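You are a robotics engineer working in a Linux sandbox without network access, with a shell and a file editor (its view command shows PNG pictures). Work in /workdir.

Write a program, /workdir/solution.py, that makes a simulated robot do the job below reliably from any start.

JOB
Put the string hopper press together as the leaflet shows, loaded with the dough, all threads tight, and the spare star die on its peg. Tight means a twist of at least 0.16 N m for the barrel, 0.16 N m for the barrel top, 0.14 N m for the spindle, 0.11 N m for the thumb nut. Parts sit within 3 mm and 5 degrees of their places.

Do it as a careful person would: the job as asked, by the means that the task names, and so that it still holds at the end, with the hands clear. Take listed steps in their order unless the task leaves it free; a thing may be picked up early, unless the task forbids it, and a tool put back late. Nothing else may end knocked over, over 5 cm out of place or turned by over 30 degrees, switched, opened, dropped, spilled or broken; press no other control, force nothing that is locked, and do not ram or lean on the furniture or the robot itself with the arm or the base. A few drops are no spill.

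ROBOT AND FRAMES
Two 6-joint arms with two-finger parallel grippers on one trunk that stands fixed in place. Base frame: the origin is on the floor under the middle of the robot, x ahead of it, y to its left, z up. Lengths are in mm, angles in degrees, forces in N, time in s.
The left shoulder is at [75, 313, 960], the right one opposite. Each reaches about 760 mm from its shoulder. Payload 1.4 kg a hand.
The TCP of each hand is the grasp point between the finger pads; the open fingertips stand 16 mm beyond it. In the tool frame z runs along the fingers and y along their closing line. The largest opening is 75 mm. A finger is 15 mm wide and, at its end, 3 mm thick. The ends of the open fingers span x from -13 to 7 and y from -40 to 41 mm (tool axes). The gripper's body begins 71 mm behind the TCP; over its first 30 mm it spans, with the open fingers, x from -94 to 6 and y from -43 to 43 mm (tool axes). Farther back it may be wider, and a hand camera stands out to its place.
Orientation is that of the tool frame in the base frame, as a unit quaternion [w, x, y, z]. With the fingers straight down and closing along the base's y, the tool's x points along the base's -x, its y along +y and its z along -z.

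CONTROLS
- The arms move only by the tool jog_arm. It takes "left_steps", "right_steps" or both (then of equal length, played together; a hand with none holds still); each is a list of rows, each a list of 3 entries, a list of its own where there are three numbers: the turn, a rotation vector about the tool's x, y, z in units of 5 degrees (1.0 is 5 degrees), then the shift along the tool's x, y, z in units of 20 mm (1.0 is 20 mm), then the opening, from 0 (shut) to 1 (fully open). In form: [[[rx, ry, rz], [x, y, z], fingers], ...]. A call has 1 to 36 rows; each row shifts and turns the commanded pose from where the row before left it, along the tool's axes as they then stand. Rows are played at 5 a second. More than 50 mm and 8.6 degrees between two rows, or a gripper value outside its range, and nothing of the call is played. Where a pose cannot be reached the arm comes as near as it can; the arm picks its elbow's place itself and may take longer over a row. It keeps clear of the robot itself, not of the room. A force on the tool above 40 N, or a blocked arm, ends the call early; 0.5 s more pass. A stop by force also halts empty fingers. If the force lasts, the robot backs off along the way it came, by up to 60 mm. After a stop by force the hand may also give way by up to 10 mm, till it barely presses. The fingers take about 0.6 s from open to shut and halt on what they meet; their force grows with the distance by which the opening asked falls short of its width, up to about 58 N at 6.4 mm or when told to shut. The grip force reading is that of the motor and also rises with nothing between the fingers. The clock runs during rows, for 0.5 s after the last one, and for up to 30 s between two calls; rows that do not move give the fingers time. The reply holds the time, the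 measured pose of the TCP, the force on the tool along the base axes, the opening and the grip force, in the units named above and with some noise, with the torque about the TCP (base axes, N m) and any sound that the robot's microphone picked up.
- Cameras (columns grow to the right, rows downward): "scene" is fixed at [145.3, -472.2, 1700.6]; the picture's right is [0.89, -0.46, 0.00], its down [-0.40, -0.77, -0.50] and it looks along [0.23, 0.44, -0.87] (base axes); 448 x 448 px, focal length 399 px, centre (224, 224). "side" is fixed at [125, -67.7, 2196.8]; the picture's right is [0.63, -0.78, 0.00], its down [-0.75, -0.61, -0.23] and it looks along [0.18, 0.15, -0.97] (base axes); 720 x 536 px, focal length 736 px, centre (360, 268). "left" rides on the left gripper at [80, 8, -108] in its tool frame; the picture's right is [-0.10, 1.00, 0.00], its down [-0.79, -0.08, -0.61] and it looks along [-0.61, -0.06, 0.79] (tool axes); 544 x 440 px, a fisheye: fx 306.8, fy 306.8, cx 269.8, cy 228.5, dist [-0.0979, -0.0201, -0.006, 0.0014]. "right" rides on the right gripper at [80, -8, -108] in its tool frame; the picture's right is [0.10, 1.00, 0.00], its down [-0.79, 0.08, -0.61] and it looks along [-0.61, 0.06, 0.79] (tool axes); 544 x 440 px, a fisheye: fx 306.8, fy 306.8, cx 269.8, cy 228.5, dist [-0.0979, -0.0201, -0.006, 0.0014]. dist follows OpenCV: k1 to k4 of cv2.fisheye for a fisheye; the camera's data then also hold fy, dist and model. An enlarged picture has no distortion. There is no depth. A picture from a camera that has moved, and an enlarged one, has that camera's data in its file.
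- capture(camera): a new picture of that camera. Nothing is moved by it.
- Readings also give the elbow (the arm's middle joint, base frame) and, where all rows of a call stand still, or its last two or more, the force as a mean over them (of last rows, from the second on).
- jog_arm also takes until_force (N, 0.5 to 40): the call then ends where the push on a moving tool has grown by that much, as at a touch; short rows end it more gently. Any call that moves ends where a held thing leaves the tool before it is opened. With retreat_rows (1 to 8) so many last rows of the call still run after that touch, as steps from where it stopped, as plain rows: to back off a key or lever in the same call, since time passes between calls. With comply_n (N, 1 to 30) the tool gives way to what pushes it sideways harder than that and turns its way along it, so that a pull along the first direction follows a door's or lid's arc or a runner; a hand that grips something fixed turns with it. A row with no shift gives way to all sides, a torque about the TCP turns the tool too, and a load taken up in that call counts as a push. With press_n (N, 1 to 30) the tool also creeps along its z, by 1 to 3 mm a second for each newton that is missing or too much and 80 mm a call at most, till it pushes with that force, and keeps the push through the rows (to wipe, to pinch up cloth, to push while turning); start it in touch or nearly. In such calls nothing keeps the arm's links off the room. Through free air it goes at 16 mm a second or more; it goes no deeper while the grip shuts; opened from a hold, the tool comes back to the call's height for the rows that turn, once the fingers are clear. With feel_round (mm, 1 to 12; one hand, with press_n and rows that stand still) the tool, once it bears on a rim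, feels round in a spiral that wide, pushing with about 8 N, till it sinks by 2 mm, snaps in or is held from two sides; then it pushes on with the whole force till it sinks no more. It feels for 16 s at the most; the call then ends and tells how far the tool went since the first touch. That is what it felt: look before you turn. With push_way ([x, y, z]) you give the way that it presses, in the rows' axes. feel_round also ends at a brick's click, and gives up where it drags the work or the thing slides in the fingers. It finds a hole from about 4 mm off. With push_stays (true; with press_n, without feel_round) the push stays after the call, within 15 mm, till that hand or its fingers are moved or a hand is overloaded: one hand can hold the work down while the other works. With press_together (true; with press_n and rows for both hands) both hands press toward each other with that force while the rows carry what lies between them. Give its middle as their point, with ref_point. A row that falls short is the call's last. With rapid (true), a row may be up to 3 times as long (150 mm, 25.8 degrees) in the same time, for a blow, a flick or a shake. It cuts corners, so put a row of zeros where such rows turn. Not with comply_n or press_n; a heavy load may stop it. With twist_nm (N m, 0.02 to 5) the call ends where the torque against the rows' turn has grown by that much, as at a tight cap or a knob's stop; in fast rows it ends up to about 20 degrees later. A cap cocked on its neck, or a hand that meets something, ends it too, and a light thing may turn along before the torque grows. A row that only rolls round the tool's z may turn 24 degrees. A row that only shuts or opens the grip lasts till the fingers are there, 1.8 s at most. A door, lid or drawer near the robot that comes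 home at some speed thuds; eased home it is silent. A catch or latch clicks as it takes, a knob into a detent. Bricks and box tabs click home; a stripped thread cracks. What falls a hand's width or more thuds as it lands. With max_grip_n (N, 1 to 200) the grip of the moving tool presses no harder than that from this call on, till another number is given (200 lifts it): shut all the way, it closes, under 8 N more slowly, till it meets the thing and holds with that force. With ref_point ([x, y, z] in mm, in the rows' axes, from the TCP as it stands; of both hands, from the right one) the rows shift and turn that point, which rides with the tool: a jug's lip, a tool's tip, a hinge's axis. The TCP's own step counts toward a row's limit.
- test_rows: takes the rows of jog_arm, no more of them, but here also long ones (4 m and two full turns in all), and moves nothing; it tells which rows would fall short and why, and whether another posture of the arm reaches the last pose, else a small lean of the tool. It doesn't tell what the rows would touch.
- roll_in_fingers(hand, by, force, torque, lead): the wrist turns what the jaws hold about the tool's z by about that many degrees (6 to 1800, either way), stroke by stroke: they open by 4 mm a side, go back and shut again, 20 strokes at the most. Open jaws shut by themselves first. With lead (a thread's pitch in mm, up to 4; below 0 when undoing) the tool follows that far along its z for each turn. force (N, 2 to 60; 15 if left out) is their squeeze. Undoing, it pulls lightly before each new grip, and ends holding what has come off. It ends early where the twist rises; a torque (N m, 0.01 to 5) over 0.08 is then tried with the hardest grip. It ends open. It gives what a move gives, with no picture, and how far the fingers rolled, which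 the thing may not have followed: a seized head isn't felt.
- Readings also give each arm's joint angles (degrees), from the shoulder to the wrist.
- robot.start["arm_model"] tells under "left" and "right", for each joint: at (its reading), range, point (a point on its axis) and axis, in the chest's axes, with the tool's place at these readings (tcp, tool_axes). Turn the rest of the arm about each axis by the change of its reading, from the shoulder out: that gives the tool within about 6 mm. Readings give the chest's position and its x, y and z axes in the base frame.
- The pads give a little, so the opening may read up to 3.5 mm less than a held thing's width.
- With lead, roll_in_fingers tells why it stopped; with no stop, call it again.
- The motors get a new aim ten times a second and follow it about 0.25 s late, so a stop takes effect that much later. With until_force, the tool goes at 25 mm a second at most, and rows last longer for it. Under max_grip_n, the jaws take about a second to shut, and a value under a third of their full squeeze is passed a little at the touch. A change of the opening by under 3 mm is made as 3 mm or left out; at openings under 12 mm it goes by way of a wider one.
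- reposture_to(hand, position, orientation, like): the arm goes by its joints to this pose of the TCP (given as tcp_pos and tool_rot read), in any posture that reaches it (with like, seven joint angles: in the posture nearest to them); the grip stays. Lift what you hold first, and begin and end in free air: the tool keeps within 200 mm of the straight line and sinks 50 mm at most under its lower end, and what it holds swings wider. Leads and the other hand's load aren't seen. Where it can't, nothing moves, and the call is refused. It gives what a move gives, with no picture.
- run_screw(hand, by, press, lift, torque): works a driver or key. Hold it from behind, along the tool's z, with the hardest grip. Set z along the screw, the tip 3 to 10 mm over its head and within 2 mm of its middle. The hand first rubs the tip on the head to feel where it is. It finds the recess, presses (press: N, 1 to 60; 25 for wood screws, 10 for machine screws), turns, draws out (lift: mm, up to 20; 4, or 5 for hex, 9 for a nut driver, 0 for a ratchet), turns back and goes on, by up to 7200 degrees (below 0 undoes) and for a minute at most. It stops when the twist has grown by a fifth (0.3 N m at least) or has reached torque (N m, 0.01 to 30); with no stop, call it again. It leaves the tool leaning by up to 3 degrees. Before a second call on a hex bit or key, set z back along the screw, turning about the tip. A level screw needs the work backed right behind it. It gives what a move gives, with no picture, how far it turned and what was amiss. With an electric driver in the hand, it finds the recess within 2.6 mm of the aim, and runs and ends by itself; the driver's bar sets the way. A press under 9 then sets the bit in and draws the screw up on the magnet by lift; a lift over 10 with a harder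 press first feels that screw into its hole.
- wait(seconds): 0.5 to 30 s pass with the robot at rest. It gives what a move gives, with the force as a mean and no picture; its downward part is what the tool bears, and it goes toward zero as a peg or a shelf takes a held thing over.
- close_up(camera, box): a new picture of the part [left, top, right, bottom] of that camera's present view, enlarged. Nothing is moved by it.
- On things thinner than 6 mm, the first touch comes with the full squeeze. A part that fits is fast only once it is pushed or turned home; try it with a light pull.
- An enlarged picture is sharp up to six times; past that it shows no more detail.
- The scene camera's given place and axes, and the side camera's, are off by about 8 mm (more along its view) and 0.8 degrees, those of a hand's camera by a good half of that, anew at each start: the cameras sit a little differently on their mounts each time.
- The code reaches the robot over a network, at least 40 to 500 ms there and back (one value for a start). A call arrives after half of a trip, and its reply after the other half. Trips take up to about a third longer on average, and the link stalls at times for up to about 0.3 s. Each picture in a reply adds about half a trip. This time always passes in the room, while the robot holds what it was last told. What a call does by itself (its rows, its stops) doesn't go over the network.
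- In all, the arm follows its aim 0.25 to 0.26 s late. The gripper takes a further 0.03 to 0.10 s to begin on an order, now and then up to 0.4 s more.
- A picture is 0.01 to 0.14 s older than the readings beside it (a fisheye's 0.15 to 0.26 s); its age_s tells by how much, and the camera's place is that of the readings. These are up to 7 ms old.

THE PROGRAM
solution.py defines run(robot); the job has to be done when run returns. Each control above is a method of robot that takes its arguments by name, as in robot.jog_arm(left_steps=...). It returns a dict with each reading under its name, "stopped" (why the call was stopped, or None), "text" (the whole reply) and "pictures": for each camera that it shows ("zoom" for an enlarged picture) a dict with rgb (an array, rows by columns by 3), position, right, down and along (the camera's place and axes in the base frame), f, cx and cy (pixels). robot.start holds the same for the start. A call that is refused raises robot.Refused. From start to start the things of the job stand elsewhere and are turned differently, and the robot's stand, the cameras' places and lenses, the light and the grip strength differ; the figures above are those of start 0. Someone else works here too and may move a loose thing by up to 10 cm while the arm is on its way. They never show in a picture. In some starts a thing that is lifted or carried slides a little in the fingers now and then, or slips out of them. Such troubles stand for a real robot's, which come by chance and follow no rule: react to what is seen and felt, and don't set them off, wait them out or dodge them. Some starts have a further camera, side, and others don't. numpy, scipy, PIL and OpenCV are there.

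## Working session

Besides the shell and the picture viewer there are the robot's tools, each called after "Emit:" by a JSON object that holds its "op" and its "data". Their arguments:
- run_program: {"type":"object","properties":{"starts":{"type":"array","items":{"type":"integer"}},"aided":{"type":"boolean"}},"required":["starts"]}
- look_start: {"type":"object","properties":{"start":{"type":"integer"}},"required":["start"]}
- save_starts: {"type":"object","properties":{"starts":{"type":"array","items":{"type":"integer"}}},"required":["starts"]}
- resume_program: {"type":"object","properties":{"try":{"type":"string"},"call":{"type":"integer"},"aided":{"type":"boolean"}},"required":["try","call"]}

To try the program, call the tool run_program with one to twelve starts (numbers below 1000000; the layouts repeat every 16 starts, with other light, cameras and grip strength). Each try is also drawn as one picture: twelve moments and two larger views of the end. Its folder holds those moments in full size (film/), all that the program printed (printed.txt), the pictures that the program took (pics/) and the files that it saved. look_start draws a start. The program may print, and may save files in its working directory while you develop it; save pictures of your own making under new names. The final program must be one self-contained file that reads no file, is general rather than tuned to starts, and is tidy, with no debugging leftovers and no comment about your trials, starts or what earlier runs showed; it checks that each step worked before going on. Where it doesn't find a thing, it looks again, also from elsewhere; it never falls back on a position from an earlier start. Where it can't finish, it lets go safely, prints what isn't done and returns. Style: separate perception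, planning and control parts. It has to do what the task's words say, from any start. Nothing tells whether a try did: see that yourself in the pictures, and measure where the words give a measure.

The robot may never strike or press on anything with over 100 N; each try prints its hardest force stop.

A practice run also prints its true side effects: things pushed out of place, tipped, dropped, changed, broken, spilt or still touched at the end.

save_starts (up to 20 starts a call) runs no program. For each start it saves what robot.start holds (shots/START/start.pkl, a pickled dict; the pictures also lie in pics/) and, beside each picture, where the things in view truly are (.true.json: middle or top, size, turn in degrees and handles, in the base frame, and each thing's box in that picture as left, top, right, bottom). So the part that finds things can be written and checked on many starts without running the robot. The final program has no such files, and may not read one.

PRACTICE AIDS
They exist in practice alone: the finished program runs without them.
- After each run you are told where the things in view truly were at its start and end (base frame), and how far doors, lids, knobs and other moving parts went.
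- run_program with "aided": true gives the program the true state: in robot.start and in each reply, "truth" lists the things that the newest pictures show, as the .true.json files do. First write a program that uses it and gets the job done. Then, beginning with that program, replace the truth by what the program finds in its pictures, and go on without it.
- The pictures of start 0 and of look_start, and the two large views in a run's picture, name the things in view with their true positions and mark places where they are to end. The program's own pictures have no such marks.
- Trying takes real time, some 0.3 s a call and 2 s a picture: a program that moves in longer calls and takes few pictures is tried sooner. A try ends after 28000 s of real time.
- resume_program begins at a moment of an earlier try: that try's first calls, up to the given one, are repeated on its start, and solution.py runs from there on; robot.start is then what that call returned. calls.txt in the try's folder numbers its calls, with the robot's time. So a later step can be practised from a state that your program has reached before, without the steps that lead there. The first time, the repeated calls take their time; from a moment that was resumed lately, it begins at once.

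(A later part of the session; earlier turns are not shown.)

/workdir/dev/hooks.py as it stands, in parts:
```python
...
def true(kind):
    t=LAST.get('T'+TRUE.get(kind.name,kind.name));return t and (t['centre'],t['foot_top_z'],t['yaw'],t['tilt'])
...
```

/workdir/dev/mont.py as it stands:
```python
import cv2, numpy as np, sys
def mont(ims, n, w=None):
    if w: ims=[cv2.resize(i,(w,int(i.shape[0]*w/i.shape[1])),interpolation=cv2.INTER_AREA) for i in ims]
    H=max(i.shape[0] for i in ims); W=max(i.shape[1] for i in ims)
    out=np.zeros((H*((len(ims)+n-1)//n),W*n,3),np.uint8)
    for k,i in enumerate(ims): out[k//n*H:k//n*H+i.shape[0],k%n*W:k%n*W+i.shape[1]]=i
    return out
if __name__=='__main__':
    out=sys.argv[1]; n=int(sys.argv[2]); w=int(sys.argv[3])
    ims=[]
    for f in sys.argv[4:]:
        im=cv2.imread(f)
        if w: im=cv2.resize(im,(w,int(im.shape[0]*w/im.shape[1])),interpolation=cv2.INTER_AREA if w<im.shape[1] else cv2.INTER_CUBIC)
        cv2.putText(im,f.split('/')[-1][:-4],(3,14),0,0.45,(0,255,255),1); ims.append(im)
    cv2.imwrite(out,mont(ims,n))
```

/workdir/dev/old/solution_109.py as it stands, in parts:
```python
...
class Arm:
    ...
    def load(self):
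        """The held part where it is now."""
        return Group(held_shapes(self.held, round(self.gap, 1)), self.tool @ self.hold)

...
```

Emit:
{"op": "run_program", "data": {"starts": [264,265,266,267,268,269,270,271,272,273,274,275]}}

```text
start 264: the program ran to its end; ended at 1530 s after 822 calls; force stops 0; side effects: none; picture: runs/109_start264/film.png
truly, at the start (base frame, mm): press stand middle [573.0, 78.0, 761.0], turned 6.0 degrees; brass die middle [424.0, 261.0, 735.0], turned -87.0 degrees; star die middle [419.0, 366.0, 735.0], turned -87.0 degrees; dough roll middle [609.0, 389.0, 751.0], turned -113.0 degrees; piston middle [403.0, -140.0, 736.0], turned -96.0 degrees; cross handle middle [473.0, -198.0, 731.0], turned -96.0 degrees; barrel middle [558.0, -156.0, 765.0], turned -96.0 degrees; barrel top middle [518.0, 359.0, 742.0], turned 180.0 degrees; spindle middle [547.0, -260.0, 769.0], turned -96.0 degrees; thumb nut middle [393.0, -245.0, 736.0], turned -96.0 degrees; parts tray middle [486.0, 325.0, 727.0], turned -87.0 degrees; parts tray middle [472.0, -208.0, 733.0], turned -96.0 degrees
truly, at the end (base frame, mm): press stand middle [398.0, 43.0, 761.0], turned 12.0 degrees; brass die middle [422.0, 48.0, 800.0], turned -117.0 degrees; star die middle [334.0, 29.0, 741.0], turned -99.0 degrees; dough roll middle [422.0, 46.0, 829.0], turned -159.0 degrees; piston middle [423.0, 49.0, 868.0], turned -77.0 degrees; cross handle middle [422.0, 48.0, 961.0], turned -120.0 degrees; barrel middle [422.0, 48.0, 831.0], turned -29.0 degrees; barrel top middle [422.0, 48.0, 880.0], turned -167.0 degrees; spindle middle [422.0, 48.0, 927.0], turned -29.0 degrees; thumb nut middle [422.0, 48.0, 974.0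], turned -27.0 degrees; parts tray middle [486.0, 325.0, 727.0], turned -87.0 degrees; parts tray middle [472.0, -208.0, 733.0], turned -96.0 degrees; yellow t-shirt middle [532.0, 650.0, 742.0], its own corners (two of the hem, then the upper outer ends) [[481.0, 626.0, 723.0], [536.0, 656.0, 722.0], [565.0, 588.0, 721.0], [488.0, 765.0, 721.0]], the middle of its top edge [578.0, 685.0, 722.0], 22% lying open
The press is together, and the star die is on its peg.

start 265: the program ran to its end; ended at 1272 s after 679 calls; force stops 0; side effects: none; picture: runs/109_start265/film.png
truly, at the start (base frame, mm): press stand middle [520.0, 152.0, 761.0], turned -103.0 degrees; brass die middle [368.0, 375.0, 735.0], turned -85.0 degrees; star die middle [359.0, 480.0, 735.0], turned -85.0 degrees; dough roll middle [496.0, 452.0, 751.0], turned 43.0 degrees; piston middle [335.0, -73.0, 736.0], turned -81.0 degrees; cross handle middle [417.0, -111.0, 731.0], turned -81.0 degrees; barrel middle [489.0, -49.0, 765.0], turned -81.0 degrees; barrel top middle [457.0, 348.0, 742.0], turned -107.0 degrees; spindle middle [504.0, -153.0, 769.0], turned -81.0 degrees; thumb nut middle [351.0, -176.0, 736.0], turned -81.0 degrees; parts tray middle [418.0, -121.0, 733.0], turned -81.0 degrees; parts tray middle [427.0, 441.0, 727.0], turned -85.0 degrees
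truly, at the end (base frame, mm): press stand middle [331.0, 117.0, 761.0], turned -99.0 degrees; brass die middle [327.0, 93.0, 800.0], turned -135.0 degrees; star die middle [340.0, 181.0, 741.0], turned -77.0 degrees; dough roll middle [329.0, 92.0, 829.0], turned -11.0 degrees; piston middle [328.0, 93.0, 868.0], turned -66.0 degrees; cross handle middle [327.0, 93.0, 961.0], turned -93.0 degrees; barrel middle [327.0, 93.0, 831.0], turned -1.0 degrees; barrel top middle [327.0, 93.0, 880.0], turned -89.0 degrees; spindle middle [327.0, 93.0, 927.0], turned -5.0 degrees; thumb nut middle [327.0, 93.0, 974.0], turned -12.0 degrees; parts tray middle [427.0, 441.0, 727.0], turned -85.0 degrees; parts tray middle [418.0, -121.0, 733.0], turned -81.0 degrees; yellow t-shirt middle [482.0, 750.0, 742.0], its own corners (two of the hem, then the upper outer ends) [[431.0, 727.0, 723.0], [486.0, 756.0, 722.0], [515.0, 688.0, 721.0], [438.0, 865.0, 721.0]], the middle of its top edge [528.0, 785.0, 722.0], 22% lying open
The press is together, and the star die is on its peg.

start 266: the program ran to its end; ended at 1374 s after 717 calls; force stops 0; side effects: none; picture: runs/109_start266/film.png
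truly, at the start (base frame, mm): press stand middle [582.0, -41.0, 761.0], turned -111.0 degrees; brass die middle [415.0, 155.0, 735.0], turned -90.0 degrees; star die middle [415.0, 260.0, 735.0], turned -90.0 degrees; dough roll middle [555.0, 287.0, 751.0], turned -38.0 degrees; piston middle [400.0, -246.0, 736.0], turned -88.0 degrees; cross handle middle [477.0, -293.0, 731.0], turned -88.0 degrees; barrel middle [555.0, -240.0, 765.0], turned -88.0 degrees; barrel top middle [590.0, 141.0, 742.0], turned 56.0 degrees; spindle middle [559.0, -345.0, 769.0], turned -88.0 degrees; thumb nut middle [404.0, -351.0, 736.0], turned -88.0 degrees; parts tray middle [480.0, 215.0, 727.0], turned -90.0 degrees; parts tray middle [477.0, -303.0, 733.0], turned -88.0 degrees
truly, at the end (base frame, mm): press stand middle [413.0, -40.0, 761.0], turned -135.0 degrees; brass die middle [395.0, -58.0, 800.0], turned -115.0 degrees; star die middle [458.0, 5.0, 741.0], turned -75.0 degrees; dough roll middle [395.0, -56.0, 829.0], turned -82.0 degrees; piston middle [394.0, -57.0, 868.0], turned -61.0 degrees; cross handle middle [395.0, -57.0, 961.0], turned 8.0 degrees; barrel middle [395.0, -58.0, 831.0], turned -13.0 degrees; barrel top middle [395.0, -58.0, 880.0], turned 71.0 degrees; spindle middle [395.0, -58.0, 927.0], turned 9.0 degrees; thumb nut middle [395.0, -58.0, 974.0], turned 8.0 degrees; parts tray middle [477.0, -303.0, 733.0], turned -88.0 degrees; yellow t-shirt middle [532.0, 550.0, 742.0], its own corners (two of the hem, then the upper outer ends) [[481.0, 526.0, 723.0], [536.0, 556.0, 722.0], [565.0, 488.0, 721.0], [488.0, 665.0, 721.0]], the middle of its top edge [577.0, 585.0, 722.0], 22% lying open; parts tray middle [480.0, 215.0, 727.0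], turned -90.0 degrees
The press is together, and the star die is on its peg.

start 267: the program ran to its end; ended at 1544 s after 733 calls; force stops 0; side effects: none; picture: runs/109_start267/film.png
truly, at the start (base frame, mm): press stand middle [514.0, 171.0, 761.0], turned 19.0 degrees; brass die middle [415.0, 355.0, 735.0], turned -90.0 degrees; star die middle [415.0, 460.0, 735.0], turned -90.0 degrees; dough roll middle [536.0, 488.0, 751.0], turned 91.0 degrees; piston middle [410.0, -51.0, 736.0], turned -89.0 degrees; cross handle middle [487.0, -99.0, 731.0], turned -89.0 degrees; barrel middle [565.0, -47.0, 765.0], turned -89.0 degrees; barrel top middle [530.0, 384.0, 742.0], turned -80.0 degrees; spindle middle [568.0, -152.0, 769.0], turned -89.0 degrees; thumb nut middle [413.0, -156.0, 736.0], turned -89.0 degrees; parts tray middle [480.0, 415.0, 727.0], turned -90.0 degrees; parts tray middle [487.0, -109.0, 733.0], turned -89.0 degrees
truly, at the end (base frame, mm): press stand middle [413.0, 129.0, 761.0], turned 20.0 degrees; brass die middle [436.0, 138.0, 800.0], turned -123.0 degrees; star die middle [352.0, 107.0, 741.0], turned -104.0 degrees; dough roll middle [436.0, 136.0, 829.0], turned 46.0 degrees; piston middle [437.0, 138.0, 868.0], turned -67.0 degrees; cross handle middle [436.0, 138.0, 961.0], turned -43.0 degrees; barrel middle [436.0, 138.0, 831.0], turned -22.0 degrees; barrel top middle [436.0, 138.0, 880.0], turned -54.0 degrees; spindle middle [436.0, 138.0, 927.0], turned -43.0 degrees; thumb nut middle [436.0, 138.0, 974.0], turned 3.0 degrees; parts tray middle [480.0, 415.0, 727.0], turned -90.0 degrees; parts tray middle [487.0, -109.0, 733.0], turned -89.0 degrees
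Attempt 1 to fit the dough failed: the dough is not as it was.
Attempt 1 to fit the thumb nut failed: a move was stopped: stopped in row 5 (left hand): the held thing left the tool; the commanded pose is now the measured one.
The press is together, and the star die is on its peg.

start 268: the program ran to its end; ended at 1755 s after 758 calls; force stops 0; side effects: none; picture: runs/109_start268/film.png
truly, at the start (base frame, mm): press stand middle [497.0, 54.0, 761.0], turned 124.0 degrees; brass die middle [365.0, 255.0, 735.0], turned -90.0 degrees; star die middle [365.0, 360.0, 735.0], turned -90.0 degrees; dough roll middle [523.0, 376.0, 751.0], turned 178.0 degrees; piston middle [353.0, -154.0, 736.0], turned -93.0 degrees; cross handle middle [425.0, -208.0, 731.0], turned -93.0 degrees; barrel middle [508.0, -163.0, 765.0], turned -93.0 degrees; barrel top middle [485.0, 255.0, 742.0], turned -90.0 degrees; spindle middle [502.0, -268.0, 769.0], turned -93.0 degrees; thumb nut middle [347.0, -258.0, 736.0], turned -93.0 degrees; parts tray middle [424.0, -218.0, 733.0], turned -93.0 degrees; parts tray middle [430.0, 315.0, 727.0], turned -90.0 degrees; yellow t-shirt middle [482.0, 650.0, 742.0], its own corners (two of the hem, then the upper outer ends) [[431.0, 627.0, 723.0], [486.0, 656.0, 722.0], [515.0, 588.0, 721.0], [438.0, 765.0, 721.0]], the middle of its top edge [528.0, 685.0, 722.0], 22% lying open
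truly, at the end (base frame, mm): press stand middle [350.0, 45.0, 761.0], turned 122.0 degrees; brass die middle [336.0, 66.0, 800.0], turned -91.0 degrees; star die middle [383.0, -9.0, 741.0], turned -146.0 degrees; dough roll middle [336.0, 64.0, 829.0], turned 127.0 degrees; piston middle [337.0, 66.0, 868.0], turned -67.0 degrees; cross handle middle [337.0, 66.0, 961.0], turned -85.0 degrees; barrel middle [337.0, 66.0, 831.0], turned 3.0 degrees; barrel top middle [337.0, 66.0, 880.0], turned -93.0 degrees; spindle middle [337.0, 66.0, 927.0], turned 5.0 degrees; thumb nut middle [337.0, 66.0, 974.0], turned -10.0 degrees; parts tray middle [430.0, 315.0, 727.0], turned -90.0 degrees; parts tray middle [424.0, -218.0, 733.0], turned -93.0 degrees; yellow t-shirt middle [482.0, 650.0, 742.0], its own corners (two of the hem, then the upper outer ends) [[431.0, 627.0, 723.0], [486.0, 656.0, 722.0], [515.0, 588.0, 721.0], [438.0, 765.0, 721.0]], the middle of its top edge [528.0, 685.0, 722.0], 22% lying open
Attempt 1 to fit the brass die failed: the brass die does not come to rest over its recess.
Attempt 1 to fit the barrel top failed: a move was stopped: stopped in row 6 (left hand): the held thing left the tool; the commanded pose is now the measured one.
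The press is together, and the star die is on its peg.

start 269: the program ran to its end; ended at 1553 s after 681 calls; force stops 0; side effects: none; picture: runs/109_start269/film.png
truly, at the start (base frame, mm): press stand middle [530.0, -40.0, 761.0], turned 172.0 degrees; brass die middle [370.0, 173.0, 735.0], turned -92.0 degrees; star die middle [374.0, 278.0, 735.0], turned -92.0 degrees; dough roll middle [471.0, 287.0, 751.0], turned -19.0 degrees; piston middle [332.0, -216.0, 736.0], turned -92.0 degrees; cross handle middle [405.0, -269.0, 731.0], turned -92.0 degrees; barrel middle [487.0, -222.0, 765.0], turned -92.0 degrees; barrel top middle [543.0, 153.0, 742.0], turned -124.0 degrees; spindle middle [483.0, -327.0, 769.0], turned -92.0 degrees; thumb nut middle [328.0, -321.0, 736.0], turned -92.0 degrees; yellow t-shirt middle [482.0, 550.0, 742.0], its own corners (two of the hem, then the upper outer ends) [[431.0, 527.0, 723.0], [486.0, 556.0, 722.0], [515.0, 488.0, 721.0], [438.0, 665.0, 721.0]], the middle of its top edge [527.0, 585.0, 722.0], 22% lying open; parts tray middle [437.0, 231.0, 727.0], turned -92.0 degrees; parts tray middle [405.0, -279.0, 733.0], turned -92.0 degrees
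truly, at the end (base frame, mm): press stand middle [378.0, -31.0, 761.0], turned 174.0 degrees; brass die middle [354.0, -29.0, 800.0], turned -118.0 degrees; star die middle [441.0, -37.0, 741.0], turned -130.0 degrees; dough roll middle [352.0, -28.0, 829.0], turned -65.0 degrees; piston middle [353.0, -29.0, 868.0], turned -66.0 degrees; cross handle middle [353.0, -29.0, 961.0], turned -167.0 degrees; barrel middle [353.0, -29.0, 831.0], turned -2.0 degrees; barrel top middle [353.0, -29.0, 880.0], turned -100.0 degrees; spindle middle [353.0, -29.0, 927.0], turned 13.0 degrees; thumb nut middle [353.0, -29.0, 974.0], turned 20.0 degrees; parts tray middle [405.0, -279.0, 733.0], turned -92.0 degrees; yellow t-shirt middle [482.0, 550.0, 742.0], its own corners (two of the hem, then the upper outer ends) [[431.0, 527.0, 723.0], [486.0, 556.0, 722.0], [515.0, 488.0, 721.0], [438.0, 665.0, 721.0]], the middle of its top edge [527.0, 585.0, 722.0], 22% lying open; parts tray middle [437.0, 231.0, 727.0], turned -92.0 degrees
The press is together, and the star die is on its peg.

start 270: the program ran to its end; ended at 1457 s after 749 calls; force stops 0; side effects: none; picture: runs/109_start270/film.png
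truly, at the start (base frame, mm): press stand middle [543.0, 121.0, 761.0], turned -176.0 degrees; brass die middle [439.0, 295.0, 735.0], turned -88.0 degrees; star die middle [435.0, 399.0, 735.0], turned -88.0 degrees; dough roll middle [508.0, 376.0, 751.0], turned 164.0 degrees; piston middle [398.0, -116.0, 736.0], turned -89.0 degrees; cross handle middle [474.0, -165.0, 731.0], turned -89.0 degrees; barrel middle [553.0, -114.0, 765.0], turned -89.0 degrees; barrel top middle [586.0, 316.0, 742.0], turned 177.0 degrees; spindle middle [555.0, -219.0, 769.0], turned -89.0 degrees; thumb nut middle [400.0, -221.0, 736.0], turned -89.0 degrees; parts tray middle [502.0, 357.0, 727.0], turned -88.0 degrees; parts tray middle [474.0, -175.0, 733.0], turned -89.0 degrees
truly, at the end (base frame, mm): press stand middle [407.0, 58.0, 761.0], turned -167.0 degrees; star die middle [469.0, 73.0, 741.0], turned -132.0 degrees; dough roll middle [384.0, 52.0, 829.0], turned 116.0 degrees; piston middle [383.0, 53.0, 868.0], turned -93.0 degrees; cross handle middle [382.0, 53.0, 961.0], turned -103.0 degrees; barrel middle [382.0, 53.0, 831.0], turned 1.0 degrees; barrel top middle [382.0, 53.0, 880.0], turned -167.0 degrees; spindle middle [382.0, 53.0, 927.0], turned -13.0 degrees; thumb nut middle [382.0, 53.0, 974.0], turned -71.0 degrees; parts tray middle [502.0, 357.0, 727.0], turned -88.0 degrees; parts tray middle [474.0, -175.0, 733.0], turned -89.0 degrees; yellow t-shirt middle [532.0, 700.0, 742.0], its own corners (two of the hem, then the upper outer ends) [[481.0, 677.0, 723.0], [536.0, 706.0, 722.0], [564.0, 638.0, 721.0], [488.0, 815.0, 721.0]], the middle of its top edge [577.0, 735.0, 722.0], 22% lying open
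Attempt 1 to fit the piston failed: a move was stopped: stopped in row 5 (right hand): the held thing left the tool; the commanded pose is now the measured one.
Attempt 1 to fit the barrel top failed: the barrel top is not as it was.
Attempt 1 to fit the thumb nut failed: a move was stopped: stopped in row 6 (right hand): the held thing left the tool; the commanded pose is now the measured one.
The press is together, and the star die is on its peg.

start 271: the program ran to its end; ended at 1467 s after 687 calls; force stops 0; side effects: none; picture: runs/109_start271/film.png
truly, at the start (base frame, mm): press stand middle [529.0, 29.0, 761.0], turned 8.0 degrees; brass die middle [357.0, 268.0, 735.0], turned -89.0 degrees; star die middle [355.0, 373.0, 735.0], turned -89.0 degrees; dough roll middle [465.0, 353.0, 751.0], turned 18.0 degrees; piston middle [339.0, -168.0, 736.0], turned -86.0 degrees; cross handle middle [417.0, -212.0, 731.0], turned -86.0 degrees; barrel middle [494.0, -157.0, 765.0], turned -86.0 degrees; barrel top middle [477.0, 270.0, 742.0], turned -89.0 degrees; spindle middle [501.0, -262.0, 769.0], turned -86.0 degrees; thumb nut middle [346.0, -272.0, 736.0], turned -86.0 degrees; parts tray middle [418.0, -222.0, 733.0], turned -86.0 degrees; parts tray middle [421.0, 329.0, 727.0], turned -89.0 degrees
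truly, at the end (base frame, mm): press stand middle [378.0, 1.0, 761.0], turned 7.0 degrees; brass die middle [403.0, 4.0, 800.0], turned -123.0 degrees; star die middle [314.0, -6.0, 741.0], turned 116.0 degrees; dough roll middle [404.0, 3.0, 829.0], turned -26.0 degrees; piston middle [404.0, 5.0, 868.0], turned -67.0 degrees; cross handle middle [403.0, 4.0, 961.0], turned -164.0 degrees; barrel middle [403.0, 4.0, 831.0], turned 0.0 degrees; barrel top middle [403.0, 4.0, 880.0], turned -66.0 degrees; spindle middle [403.0, 4.0, 927.0], turned 13.0 degrees; thumb nut middle [403.0, 4.0, 974.0], turned -15.0 degrees; parts tray middle [421.0, 329.0, 727.0], turned -89.0 degrees; parts tray middle [418.0, -222.0, 733.0], turned -86.0 degrees; yellow t-shirt middle [482.0, 650.0, 742.0], its own corners (two of the hem, then the upper outer ends) [[431.0, 627.0, 723.0], [486.0, 656.0, 722.0], [515.0, 588.0, 721.0], [438.0, 765.0, 721.0]], the middle of its top edge [528.0, 685.0, 722.0], 22% lying open
The press is together, and the star die is on its peg.

start 272: the program ran to its end; ended at 1580 s after 807 calls; force stops 0; side effects: none; picture: runs/109_start272/film.png
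truly, at the start (base frame, mm): press stand middle [520.0, 114.0, 761.0], turned 172.0 degrees; brass die middle [444.0, 320.0, 735.0], turned -93.0 degrees; star die middle [449.0, 424.0, 735.0], turned -93.0 degrees; dough roll middle [569.0, 418.0, 751.0], turned -93.0 degrees; piston middle [403.0, -112.0, 736.0], turned -83.0 degrees; cross handle middle [483.0, -152.0, 731.0], turned -83.0 degrees; barrel middle [556.0, -93.0, 765.0], turned -83.0 degrees; barrel top middle [590.0, 335.0, 742.0], turned -64.0 degrees; spindle middle [569.0, -197.0, 769.0], turned -83.0 degrees; thumb nut middle [416.0, -216.0, 736.0], turned -83.0 degrees; parts tray middle [512.0, 376.0, 727.0], turned -93.0 degrees; yellow t-shirt middle [532.0, 700.0, 742.0], its own corners (two of the hem, then the upper outer ends) [[481.0, 676.0, 723.0], [536.0, 706.0, 722.0], [565.0, 638.0, 721.0], [488.0, 815.0, 721.0]], the middle of its top edge [578.0, 735.0, 722.0], 22% lying open; parts tray middle [484.0, -162.0, 733.0], turned -83.0 degrees
truly, at the end (base frame, mm): press stand middle [400.0, 71.0, 761.0], turned 173.0 degrees; brass die middle [375.0, 73.0, 800.0], turned -132.0 degrees; star die middle [463.0, 64.0, 741.0], turned -137.0 degrees; dough roll middle [377.0, 72.0, 829.0], turned -141.0 degrees; piston middle [375.0, 74.0, 868.0], turned -61.0 degrees; cross handle middle [375.0, 73.0, 961.0], turned -99.0 degrees; barrel middle [375.0, 73.0, 831.0], turned 11.0 degrees; barrel top middle [375.0, 73.0, 880.0], turned -50.0 degrees; spindle middle [375.0, 73.0, 927.0], turned -11.0 degrees; thumb nut middle [375.0, 73.0, 974.0], turned -14.0 degrees; parts tray middle [512.0, 376.0, 727.0], turned -93.0 degrees; parts tray middle [484.0, -162.0, 733.0],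 turned -83.0 degrees; yellow t-shirt middle [532.0, 700.0, 742.0], its own corners (two of the hem, then the upper outer ends) [[481.0, 676.0, 723.0], [536.0, 706.0, 722.0], [565.0, 638.0, 721.0], [488.0, 815.0, 721.0]], the middle of its top edge [578.0, 735.0, 722.0], 22% lying open
Attempt 1 to fit the star die failed: a move was stopped: stopped in row 5 (left hand): the held thing left the tool; the commanded pose is now the measured one.
The press is together, and the star die is on its peg.

start 273: the program ran to its end; ended at 1428 s after 734 calls; force stops 0; side effects: none; picture: runs/109_start273/film.png
truly, at the start (base frame, mm): press stand middle [513.0, 50.0, 761.0], turned -79.0 degrees; brass die middle [312.0, 243.0, 735.0], turned -87.0 degrees; star die middle [307.0, 348.0, 735.0], turned -87.0 degrees; dough roll middle [386.0, 327.0, 751.0], turned -103.0 degrees; piston middle [303.0, -156.0, 736.0], turned -88.0 degrees; cross handle middle [380.0, -203.0, 731.0], turned -88.0 degrees; barrel middle [457.0, -150.0, 765.0], turned -88.0 degrees; barrel top middle [432.0, 233.0, 742.0], turned 72.0 degrees; spindle middle [462.0, -255.0, 769.0], turned -88.0 degrees; thumb nut middle [307.0, -261.0, 736.0], turned -88.0 degrees; parts tray middle [380.0, -213.0, 733.0], turned -88.0 degrees; parts tray middle [374.0, 306.0, 727.0], turned -87.0 degrees; leaflet middle [720.0, 109.0, 853.0], turned -92.0 degrees
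truly, at the end (base frame, mm): press stand middle [320.0, 32.0, 761.0], turned -87.0 degrees; brass die middle [321.0, 7.0, 800.0], turned -122.0 degrees; star die middle [316.0, 96.0, 741.0], turned -122.0 degrees; dough roll middle [321.0, 5.0, 829.0], turned -153.0 degrees; piston middle [322.0, 7.0, 868.0], turned -68.0 degrees; cross handle middle [322.0, 7.0, 961.0], turned -172.0 degrees; barrel middle [322.0, 7.0, 831.0], turned 2.0 degrees; barrel top middle [322.0, 7.0, 880.0], turned 91.0 degrees; spindle middle [322.0, 7.0, 927.0], turned 11.0 degrees; thumb nut middle [322.0, 7.0, 974.0], turned -25.0 degrees; parts tray middle [374.0, 306.0, 727.0], turned -87.0 degrees; parts tray middle [380.0, -213.0, 733.0], turned -88.0 degrees; yellow t-shirt middle [432.0, 650.0, 742.0], its own corners (two of the hem, then the upper outer ends) [[381.0, 627.0, 723.0], [436.0, 656.0, 722.0], [465.0, 588.0, 721.0], [388.0, 765.0, 721.0]], the middle of its top edge [478.0, 685.0, 722.0], 22% lying open
The press is together, and the star die is on its peg.

start 274: the program ran to its end; ended at 1647 s after 831 calls; force stops 0; side effects: none; picture: runs/109_start274/film.png
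truly, at the start (base frame, mm): press stand middle [490.0, 51.0, 761.0], turned 75.0 degrees; brass die middle [410.0, 252.0, 735.0], turned -91.0 degrees; star die middle [411.0, 357.0, 735.0], turned -91.0 degrees; dough roll middle [603.0, 370.0, 751.0], turned 15.0 degrees; piston middle [386.0, -156.0, 736.0], turned -92.0 degrees; cross handle middle [459.0, -208.0, 731.0], turned -92.0 degrees; barrel middle [541.0, -160.0, 765.0], turned -92.0 degrees; barrel top middle [563.0, 277.0, 742.0], turned 123.0 degrees; spindle middle [538.0, -265.0, 769.0], turned -92.0 degrees; thumb nut middle [383.0, -260.0, 736.0], turned -92.0 degrees; parts tray middle [459.0, -218.0, 733.0], turned -92.0 degrees; parts tray middle [476.0, 311.0, 727.0], turned -91.0 degrees
truly, at the end (base frame, mm): press stand middle [394.0, 39.0, 761.0], turned 75.0 degrees; brass die middle [401.0, 64.0, 800.0], turned -119.0 degrees; star die middle [379.0, -23.0, 741.0], turned -165.0 degrees; dough roll middle [400.0, 62.0, 829.0], turned -28.0 degrees; piston middle [401.0, 63.0, 868.0], turned -68.0 degrees; cross handle middle [401.0, 63.0, 961.0], turned -102.0 degrees; barrel middle [401.0, 63.0, 831.0], turned -1.0 degrees; barrel top middle [401.0, 63.0, 880.0], turned 144.0 degrees; spindle middle [401.0, 63.0, 927.0], turned -13.0 degrees; thumb nut middle [401.0, 63.0, 974.0], turned -43.0 degrees; parts tray middle [476.0, 311.0, 727.0], turned -91.0 degrees; parts tray middle [459.0, -218.0, 733.0], turned -92.0 degrees; yellow t-shirt middle [532.0, 650.0, 742.0], its own corners (two of the hem, then the upper outer ends) [[481.0, 626.0, 723.0], [536.0, 656.0, 722.0], [565.0, 588.0, 721.0], [488.0, 765.0, 721.0]], the middle of its top edge [578.0, 685.0, 722.0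], 22% lying open
The press is together, and the star die is on its peg.

start 275: the program ran to its end; ended at 1769 s after 1034 calls; force stops 0; side effects: none; picture: runs/109_start275/film.png
truly, at the start (base frame, mm): press stand middle [533.0, 50.0, 761.0], turned -33.0 degrees; brass die middle [496.0, 263.0, 735.0], turned -86.0 degrees; star die middle [488.0, 367.0, 735.0], turned -86.0 degrees; dough roll middle [564.0, 280.0, 751.0], turned -79.0 degrees; piston middle [434.0, -164.0, 736.0], turned -88.0 degrees; cross handle middle [511.0, -210.0, 731.0], turned -88.0 degrees; barrel middle [589.0, -157.0, 765.0], turned -88.0 degrees; barrel top middle [652.0, 296.0, 742.0], turned -42.0 degrees; spindle middle [594.0, -262.0, 769.0], turned -88.0 degrees; thumb nut middle [439.0, -269.0, 736.0], turned -88.0 degrees; parts tray middle [556.0, 328.0, 727.0], turned -86.0 degrees
truly, at the end (base frame, mm): press stand middle [466.0, 33.0, 761.0], turned -40.0 degrees; brass die middle [485.0, 18.0, 800.0], turned -114.0 degrees; star die middle [416.0, 75.0, 741.0], turned -127.0 degrees; dough roll middle [487.0, 17.0, 829.0], turned -111.0 degrees; piston middle [486.0, 18.0, 868.0], turned -45.0 degrees; cross handle middle [485.0, 17.0, 961.0], turned -130.0 degrees; barrel middle [485.0, 17.0, 831.0], turned -36.0 degrees; barrel top middle [485.0, 17.0, 880.0], turned -41.0 degrees; spindle middle [485.0, 17.0, 927.0], turned -45.0 degrees; thumb nut middle [485.0, 17.0, 974.0], turned -51.0 degrees; parts tray middle [556.0, 328.0, 727.0], turned -86.0 degrees; parts tray middle [512.0, -220.0, 733.0], turned -88.0 degrees; yellow t-shirt middle [582.0, 650.0, 742.0], its own corners (two of the hem, then the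 upper outer ends) [[531.0, 626.0, 723.0], [586.0, 656.0, 722.0], [615.0, 588.0, 721.0], [538.0, 765.0, 721.0]], the middle of its top edge [628.0, 685.0, 722.0], 22% lying open
Attempt 1 to fit the piston failed: the piston is not where it was.
Attempt 2 to fit the piston failed: the piston is not as it was.
Attempt 1 to fit the cross handle failed: the cross handle does not go in.
The press is together, and the star die is on its peg.
```

```bash
cd /workdir; python3 - <<'P'
import glob,json
fs=sorted(glob.glob('/workdir/runs/109_start270/pics/*.true.json'))
print(len(fs),len(glob.glob('/workdir/runs/109_start270/pics/*.png')))
last=None
for f in fs:
    d=json.load(open(f));d=d if isinstance(d,list) else d.get('things',d)
    for t in d:
        if isinstance(t,dict) and t.get('name')=='brass die':
            s=(t.get('centre'),t.get('tilt'))
            if s!=last: print(f.split('/')[-1],s);last=s
P
ls runs/109_start270/pics | sed -n '1,60p' | grep png | tr '\n' ' '
```

```text
0 106
000_left.png 000_right.png 000_scene.png 000_side.png 007_zoom.png 008_right.png 009_zoom.png 013_zoom.png 017_zoom.png 020_zoom.png 027_zoom.png 028_left.png 029_zoom.png 033_zoom.png 037_zoom.png 041_zoom.png 045_zoom.png 049_left.png 053_left.png 060_right.png 063_right.png 070_zoom.png 092_zoom.png 096_zoom.png 100_zoom.png 106_zoom.png 109_zoom.png 111_zoom.png 116_zoom.png 119_zoom.png 
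```

View /workdir/runs/109_start270/film.png

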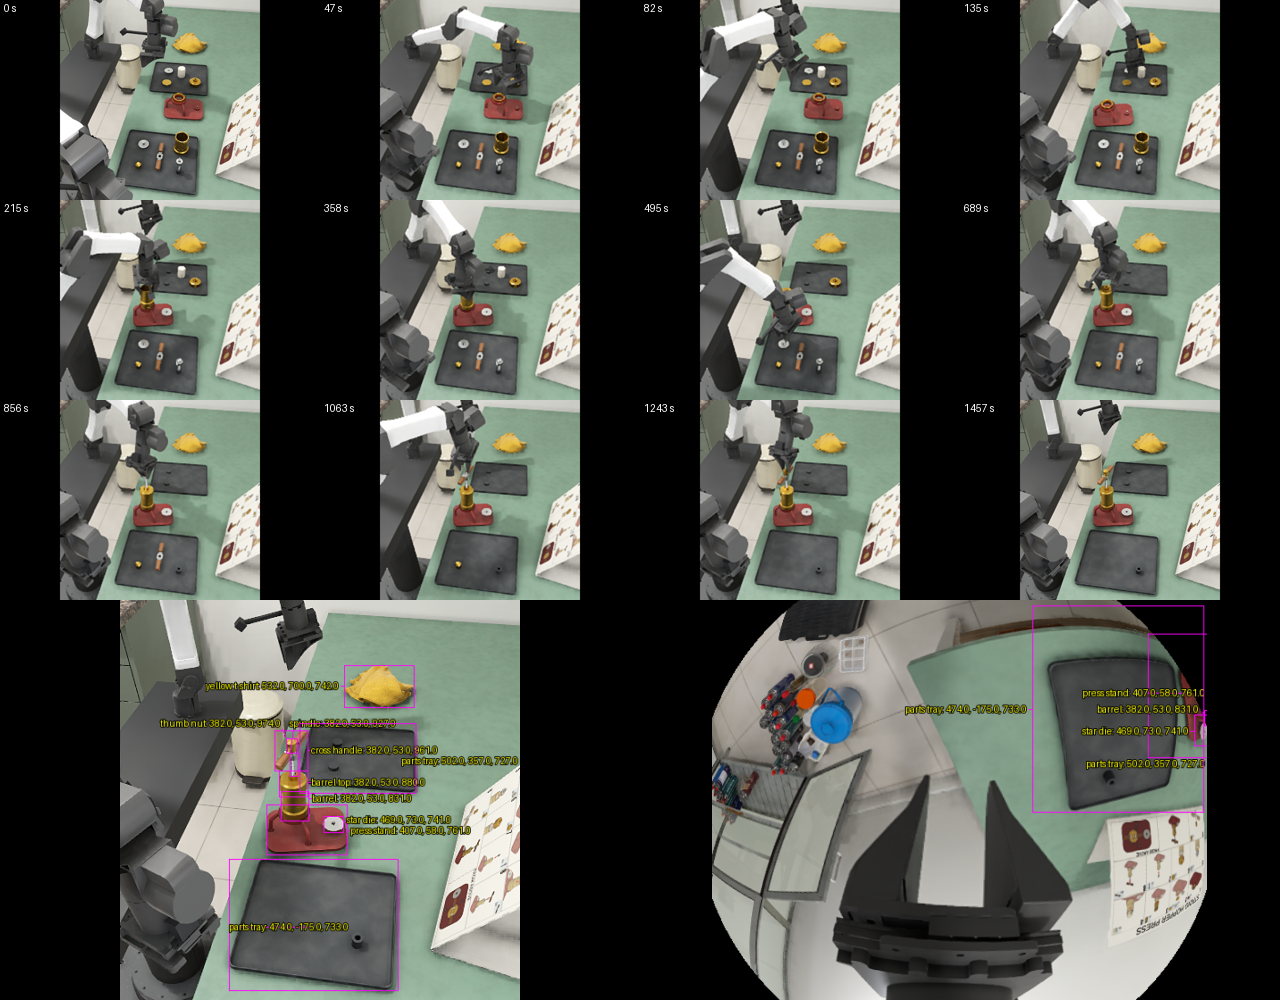

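```bash
cd /workdir; ls runs/109_start270/pics | grep png | sed -n '30,40p' | tr '\n' ' '; cd runs/109_start270/pics; python3 /workdir/dev/mont.py /tmp/m.jpg 4 380 $(ls *.png | sed -n '29,36p')
```

```text
119_zoom.png 127_zoom.png 133_zoom.png 139_zoom.png 142_zoom.png 148_zoom.png 157_zoom.png 163_zoom.png 170_zoom.png 177_zoom.png 187_zoom.png 
```

View /tmp/m.jpg

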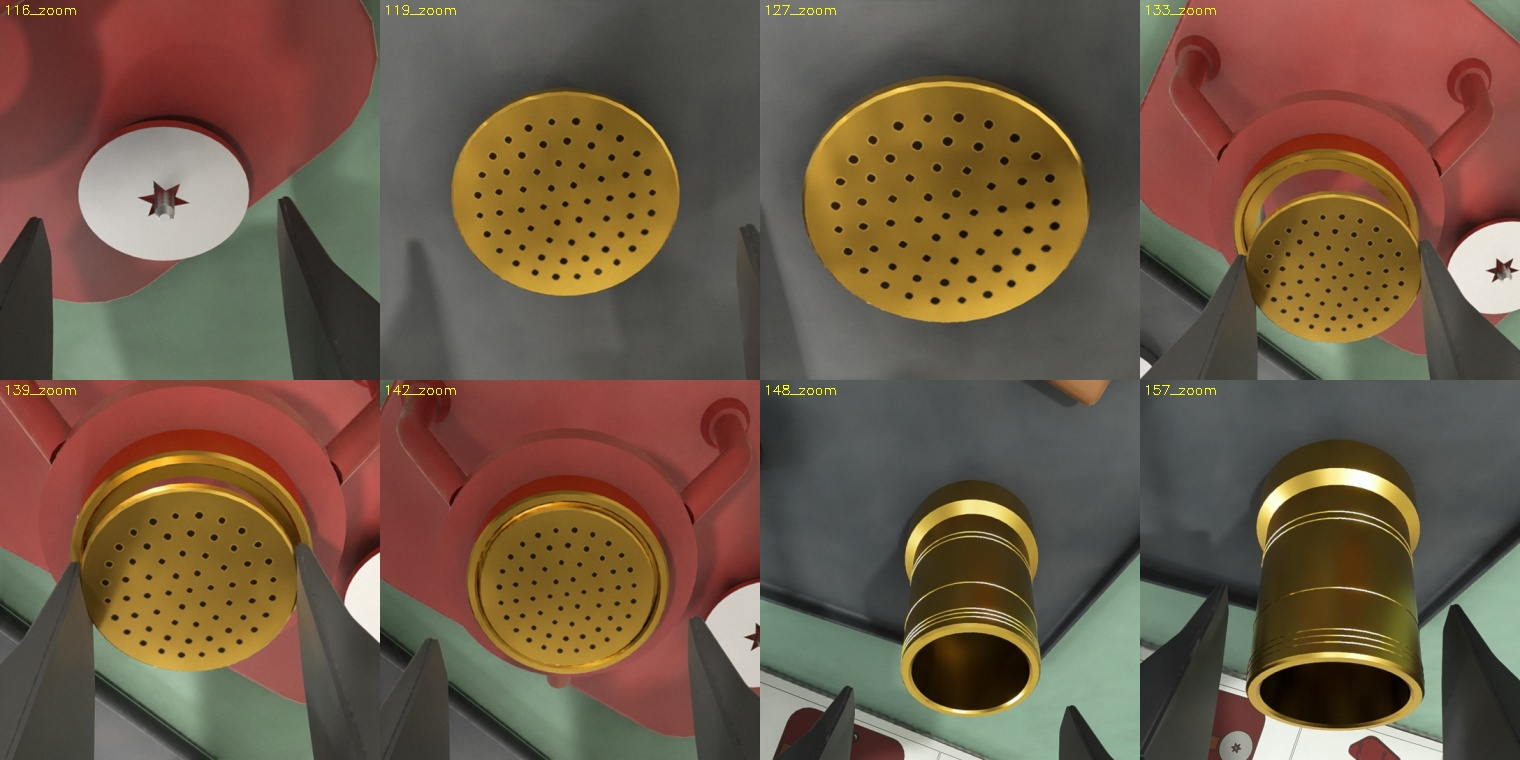

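```bash
cd /workdir; cat dev/tw.py | head -30; for r in runs/105_start24[1-57] runs/105_start2[56]*  runs/105_start249; do python3 dev/tw.py $r 2>&1 | tail -1 | cut -c1-200; done; cmp solution.py dev/old/solution_109.py && cmp solution.py runs/109_start275/solution.py && echo "solution.py = the file that was tried"; grep -n "^import\|^from\|print(" solution.py
```

```text
import sys,re,glob
for d in sys.argv[1:]:
    out=[];tw=[];idle=[]
    for l in open(d+'/dev.log'):
        m=re.search(r' m \[(.*), (.*), (.*)\]',l)
        if 'swing<turn' in l and m:
            mv=re.search(r'mv \[(.*?)\]',l).group(1).split()
            tw.append((float(m.group(3)),float(mv[5])))
        if 'WATCH tighten' in l and 'True' in l:
            name=l.split('WATCH tighten ')[1].split(' est')[0]
            big=[t for t,mv in tw if abs(mv)>25];small=[t for t,mv in tw[-14:] if abs(mv)<25]
            idl=sorted(big)[len(big)//2] if big else 0
            out.append('%s idle %.2f last %s'%(name,idl,' '.join('%.2f'%(t-idl) for t in small[-9:])));tw=[]
    print(d);print(*('   '+o for o in out),sep='\n')
   thumb nut idle 0.06 last 0.04 0.08 0.16 0.24 0.22 0.26 0.29 0.31 -0.03
   thumb nut idle 0.07 last -0.03 0.04 0.13 0.15 0.19 0.24 0.28 0.28 -0.05
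   thumb nut idle 0.06 last 0.13 0.18 0.16 0.25 0.21 0.26 0.31 0.34 0.02
   thumb nut idle 0.07 last 0.01 0.09 0.15 0.15 0.21 0.23 0.28 0.31 -0.08
   thumb nut idle 0.05 last 0.22 0.23 0.22 0.26 0.29 0.25 0.29 0.35 0.01
   thumb nut idle 0.07 last 0.27 0.29 0.25 0.22 0.21 0.15 0.14 0.18 -0.09
   thumb nut idle 0.09 last 0.05 0.10 0.10 0.17 0.17 0.19 0.35 0.29 -0.04
   thumb nut idle 0.07 last 0.22 0.28 0.25 0.26 0.25 0.16 0.20 0.17 -0.13
   thumb nut idle 0.06 last 0.07 0.13 0.17 0.18 0.22 0.23 0.30 0.29 0.01
   thumb nut idle 0.07 last 0.01 0.02 0.11 0.16 0.22 0.26 0.30 0.31 -0.04
   thumb nut idle 0.06 last 0.06 0.12 0.14 0.17 0.20 0.22 0.28 0.30 0.02
solution.py = the file that was tried
7:from contextlib import suppress
8:from copy import copy
9:from dataclasses import dataclass, replace
10:from functools import cache, cached_property
11:from itertools import product
13:import cv2
14:import numpy as np
15:from scipy.optimize import LinearConstraint, milp
16:from scipy.spatial import ConvexHull, QhullError
17:from scipy.spatial.transform import Rotation
2567:            print(f"The fingers closed too far and may have dented the {kind.name}.")
2882:                print(f"Attempt {attempt} {aim} failed: {trouble}.")
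2949:        print("The press is together, and the star die is on its peg.")
2951:        print(f"Stopped: {trouble}. Not done:", ", ".join(kind.name for kind in open_parts))
```

```bash
cd /workdir; python3 dev/tw.py runs/105_start24[1-579] runs/105_start2[56]* | python3 -c "
import sys,collections
D=collections.defaultdict(list)
for l in sys.stdin:
    if ' idle ' in l:
        n=l.split(' idle ')[0].strip();D[n].append(max(map(float,l.split('last')[1].split())))
for n,v in D.items(): print(n,len(v),min(v),max(v))"
```

```text
barrel 11 0.32 0.52
barrel top 11 0.27 0.44
spindle 11 0.27 0.48
thumb nut 11 0.28 0.35
```

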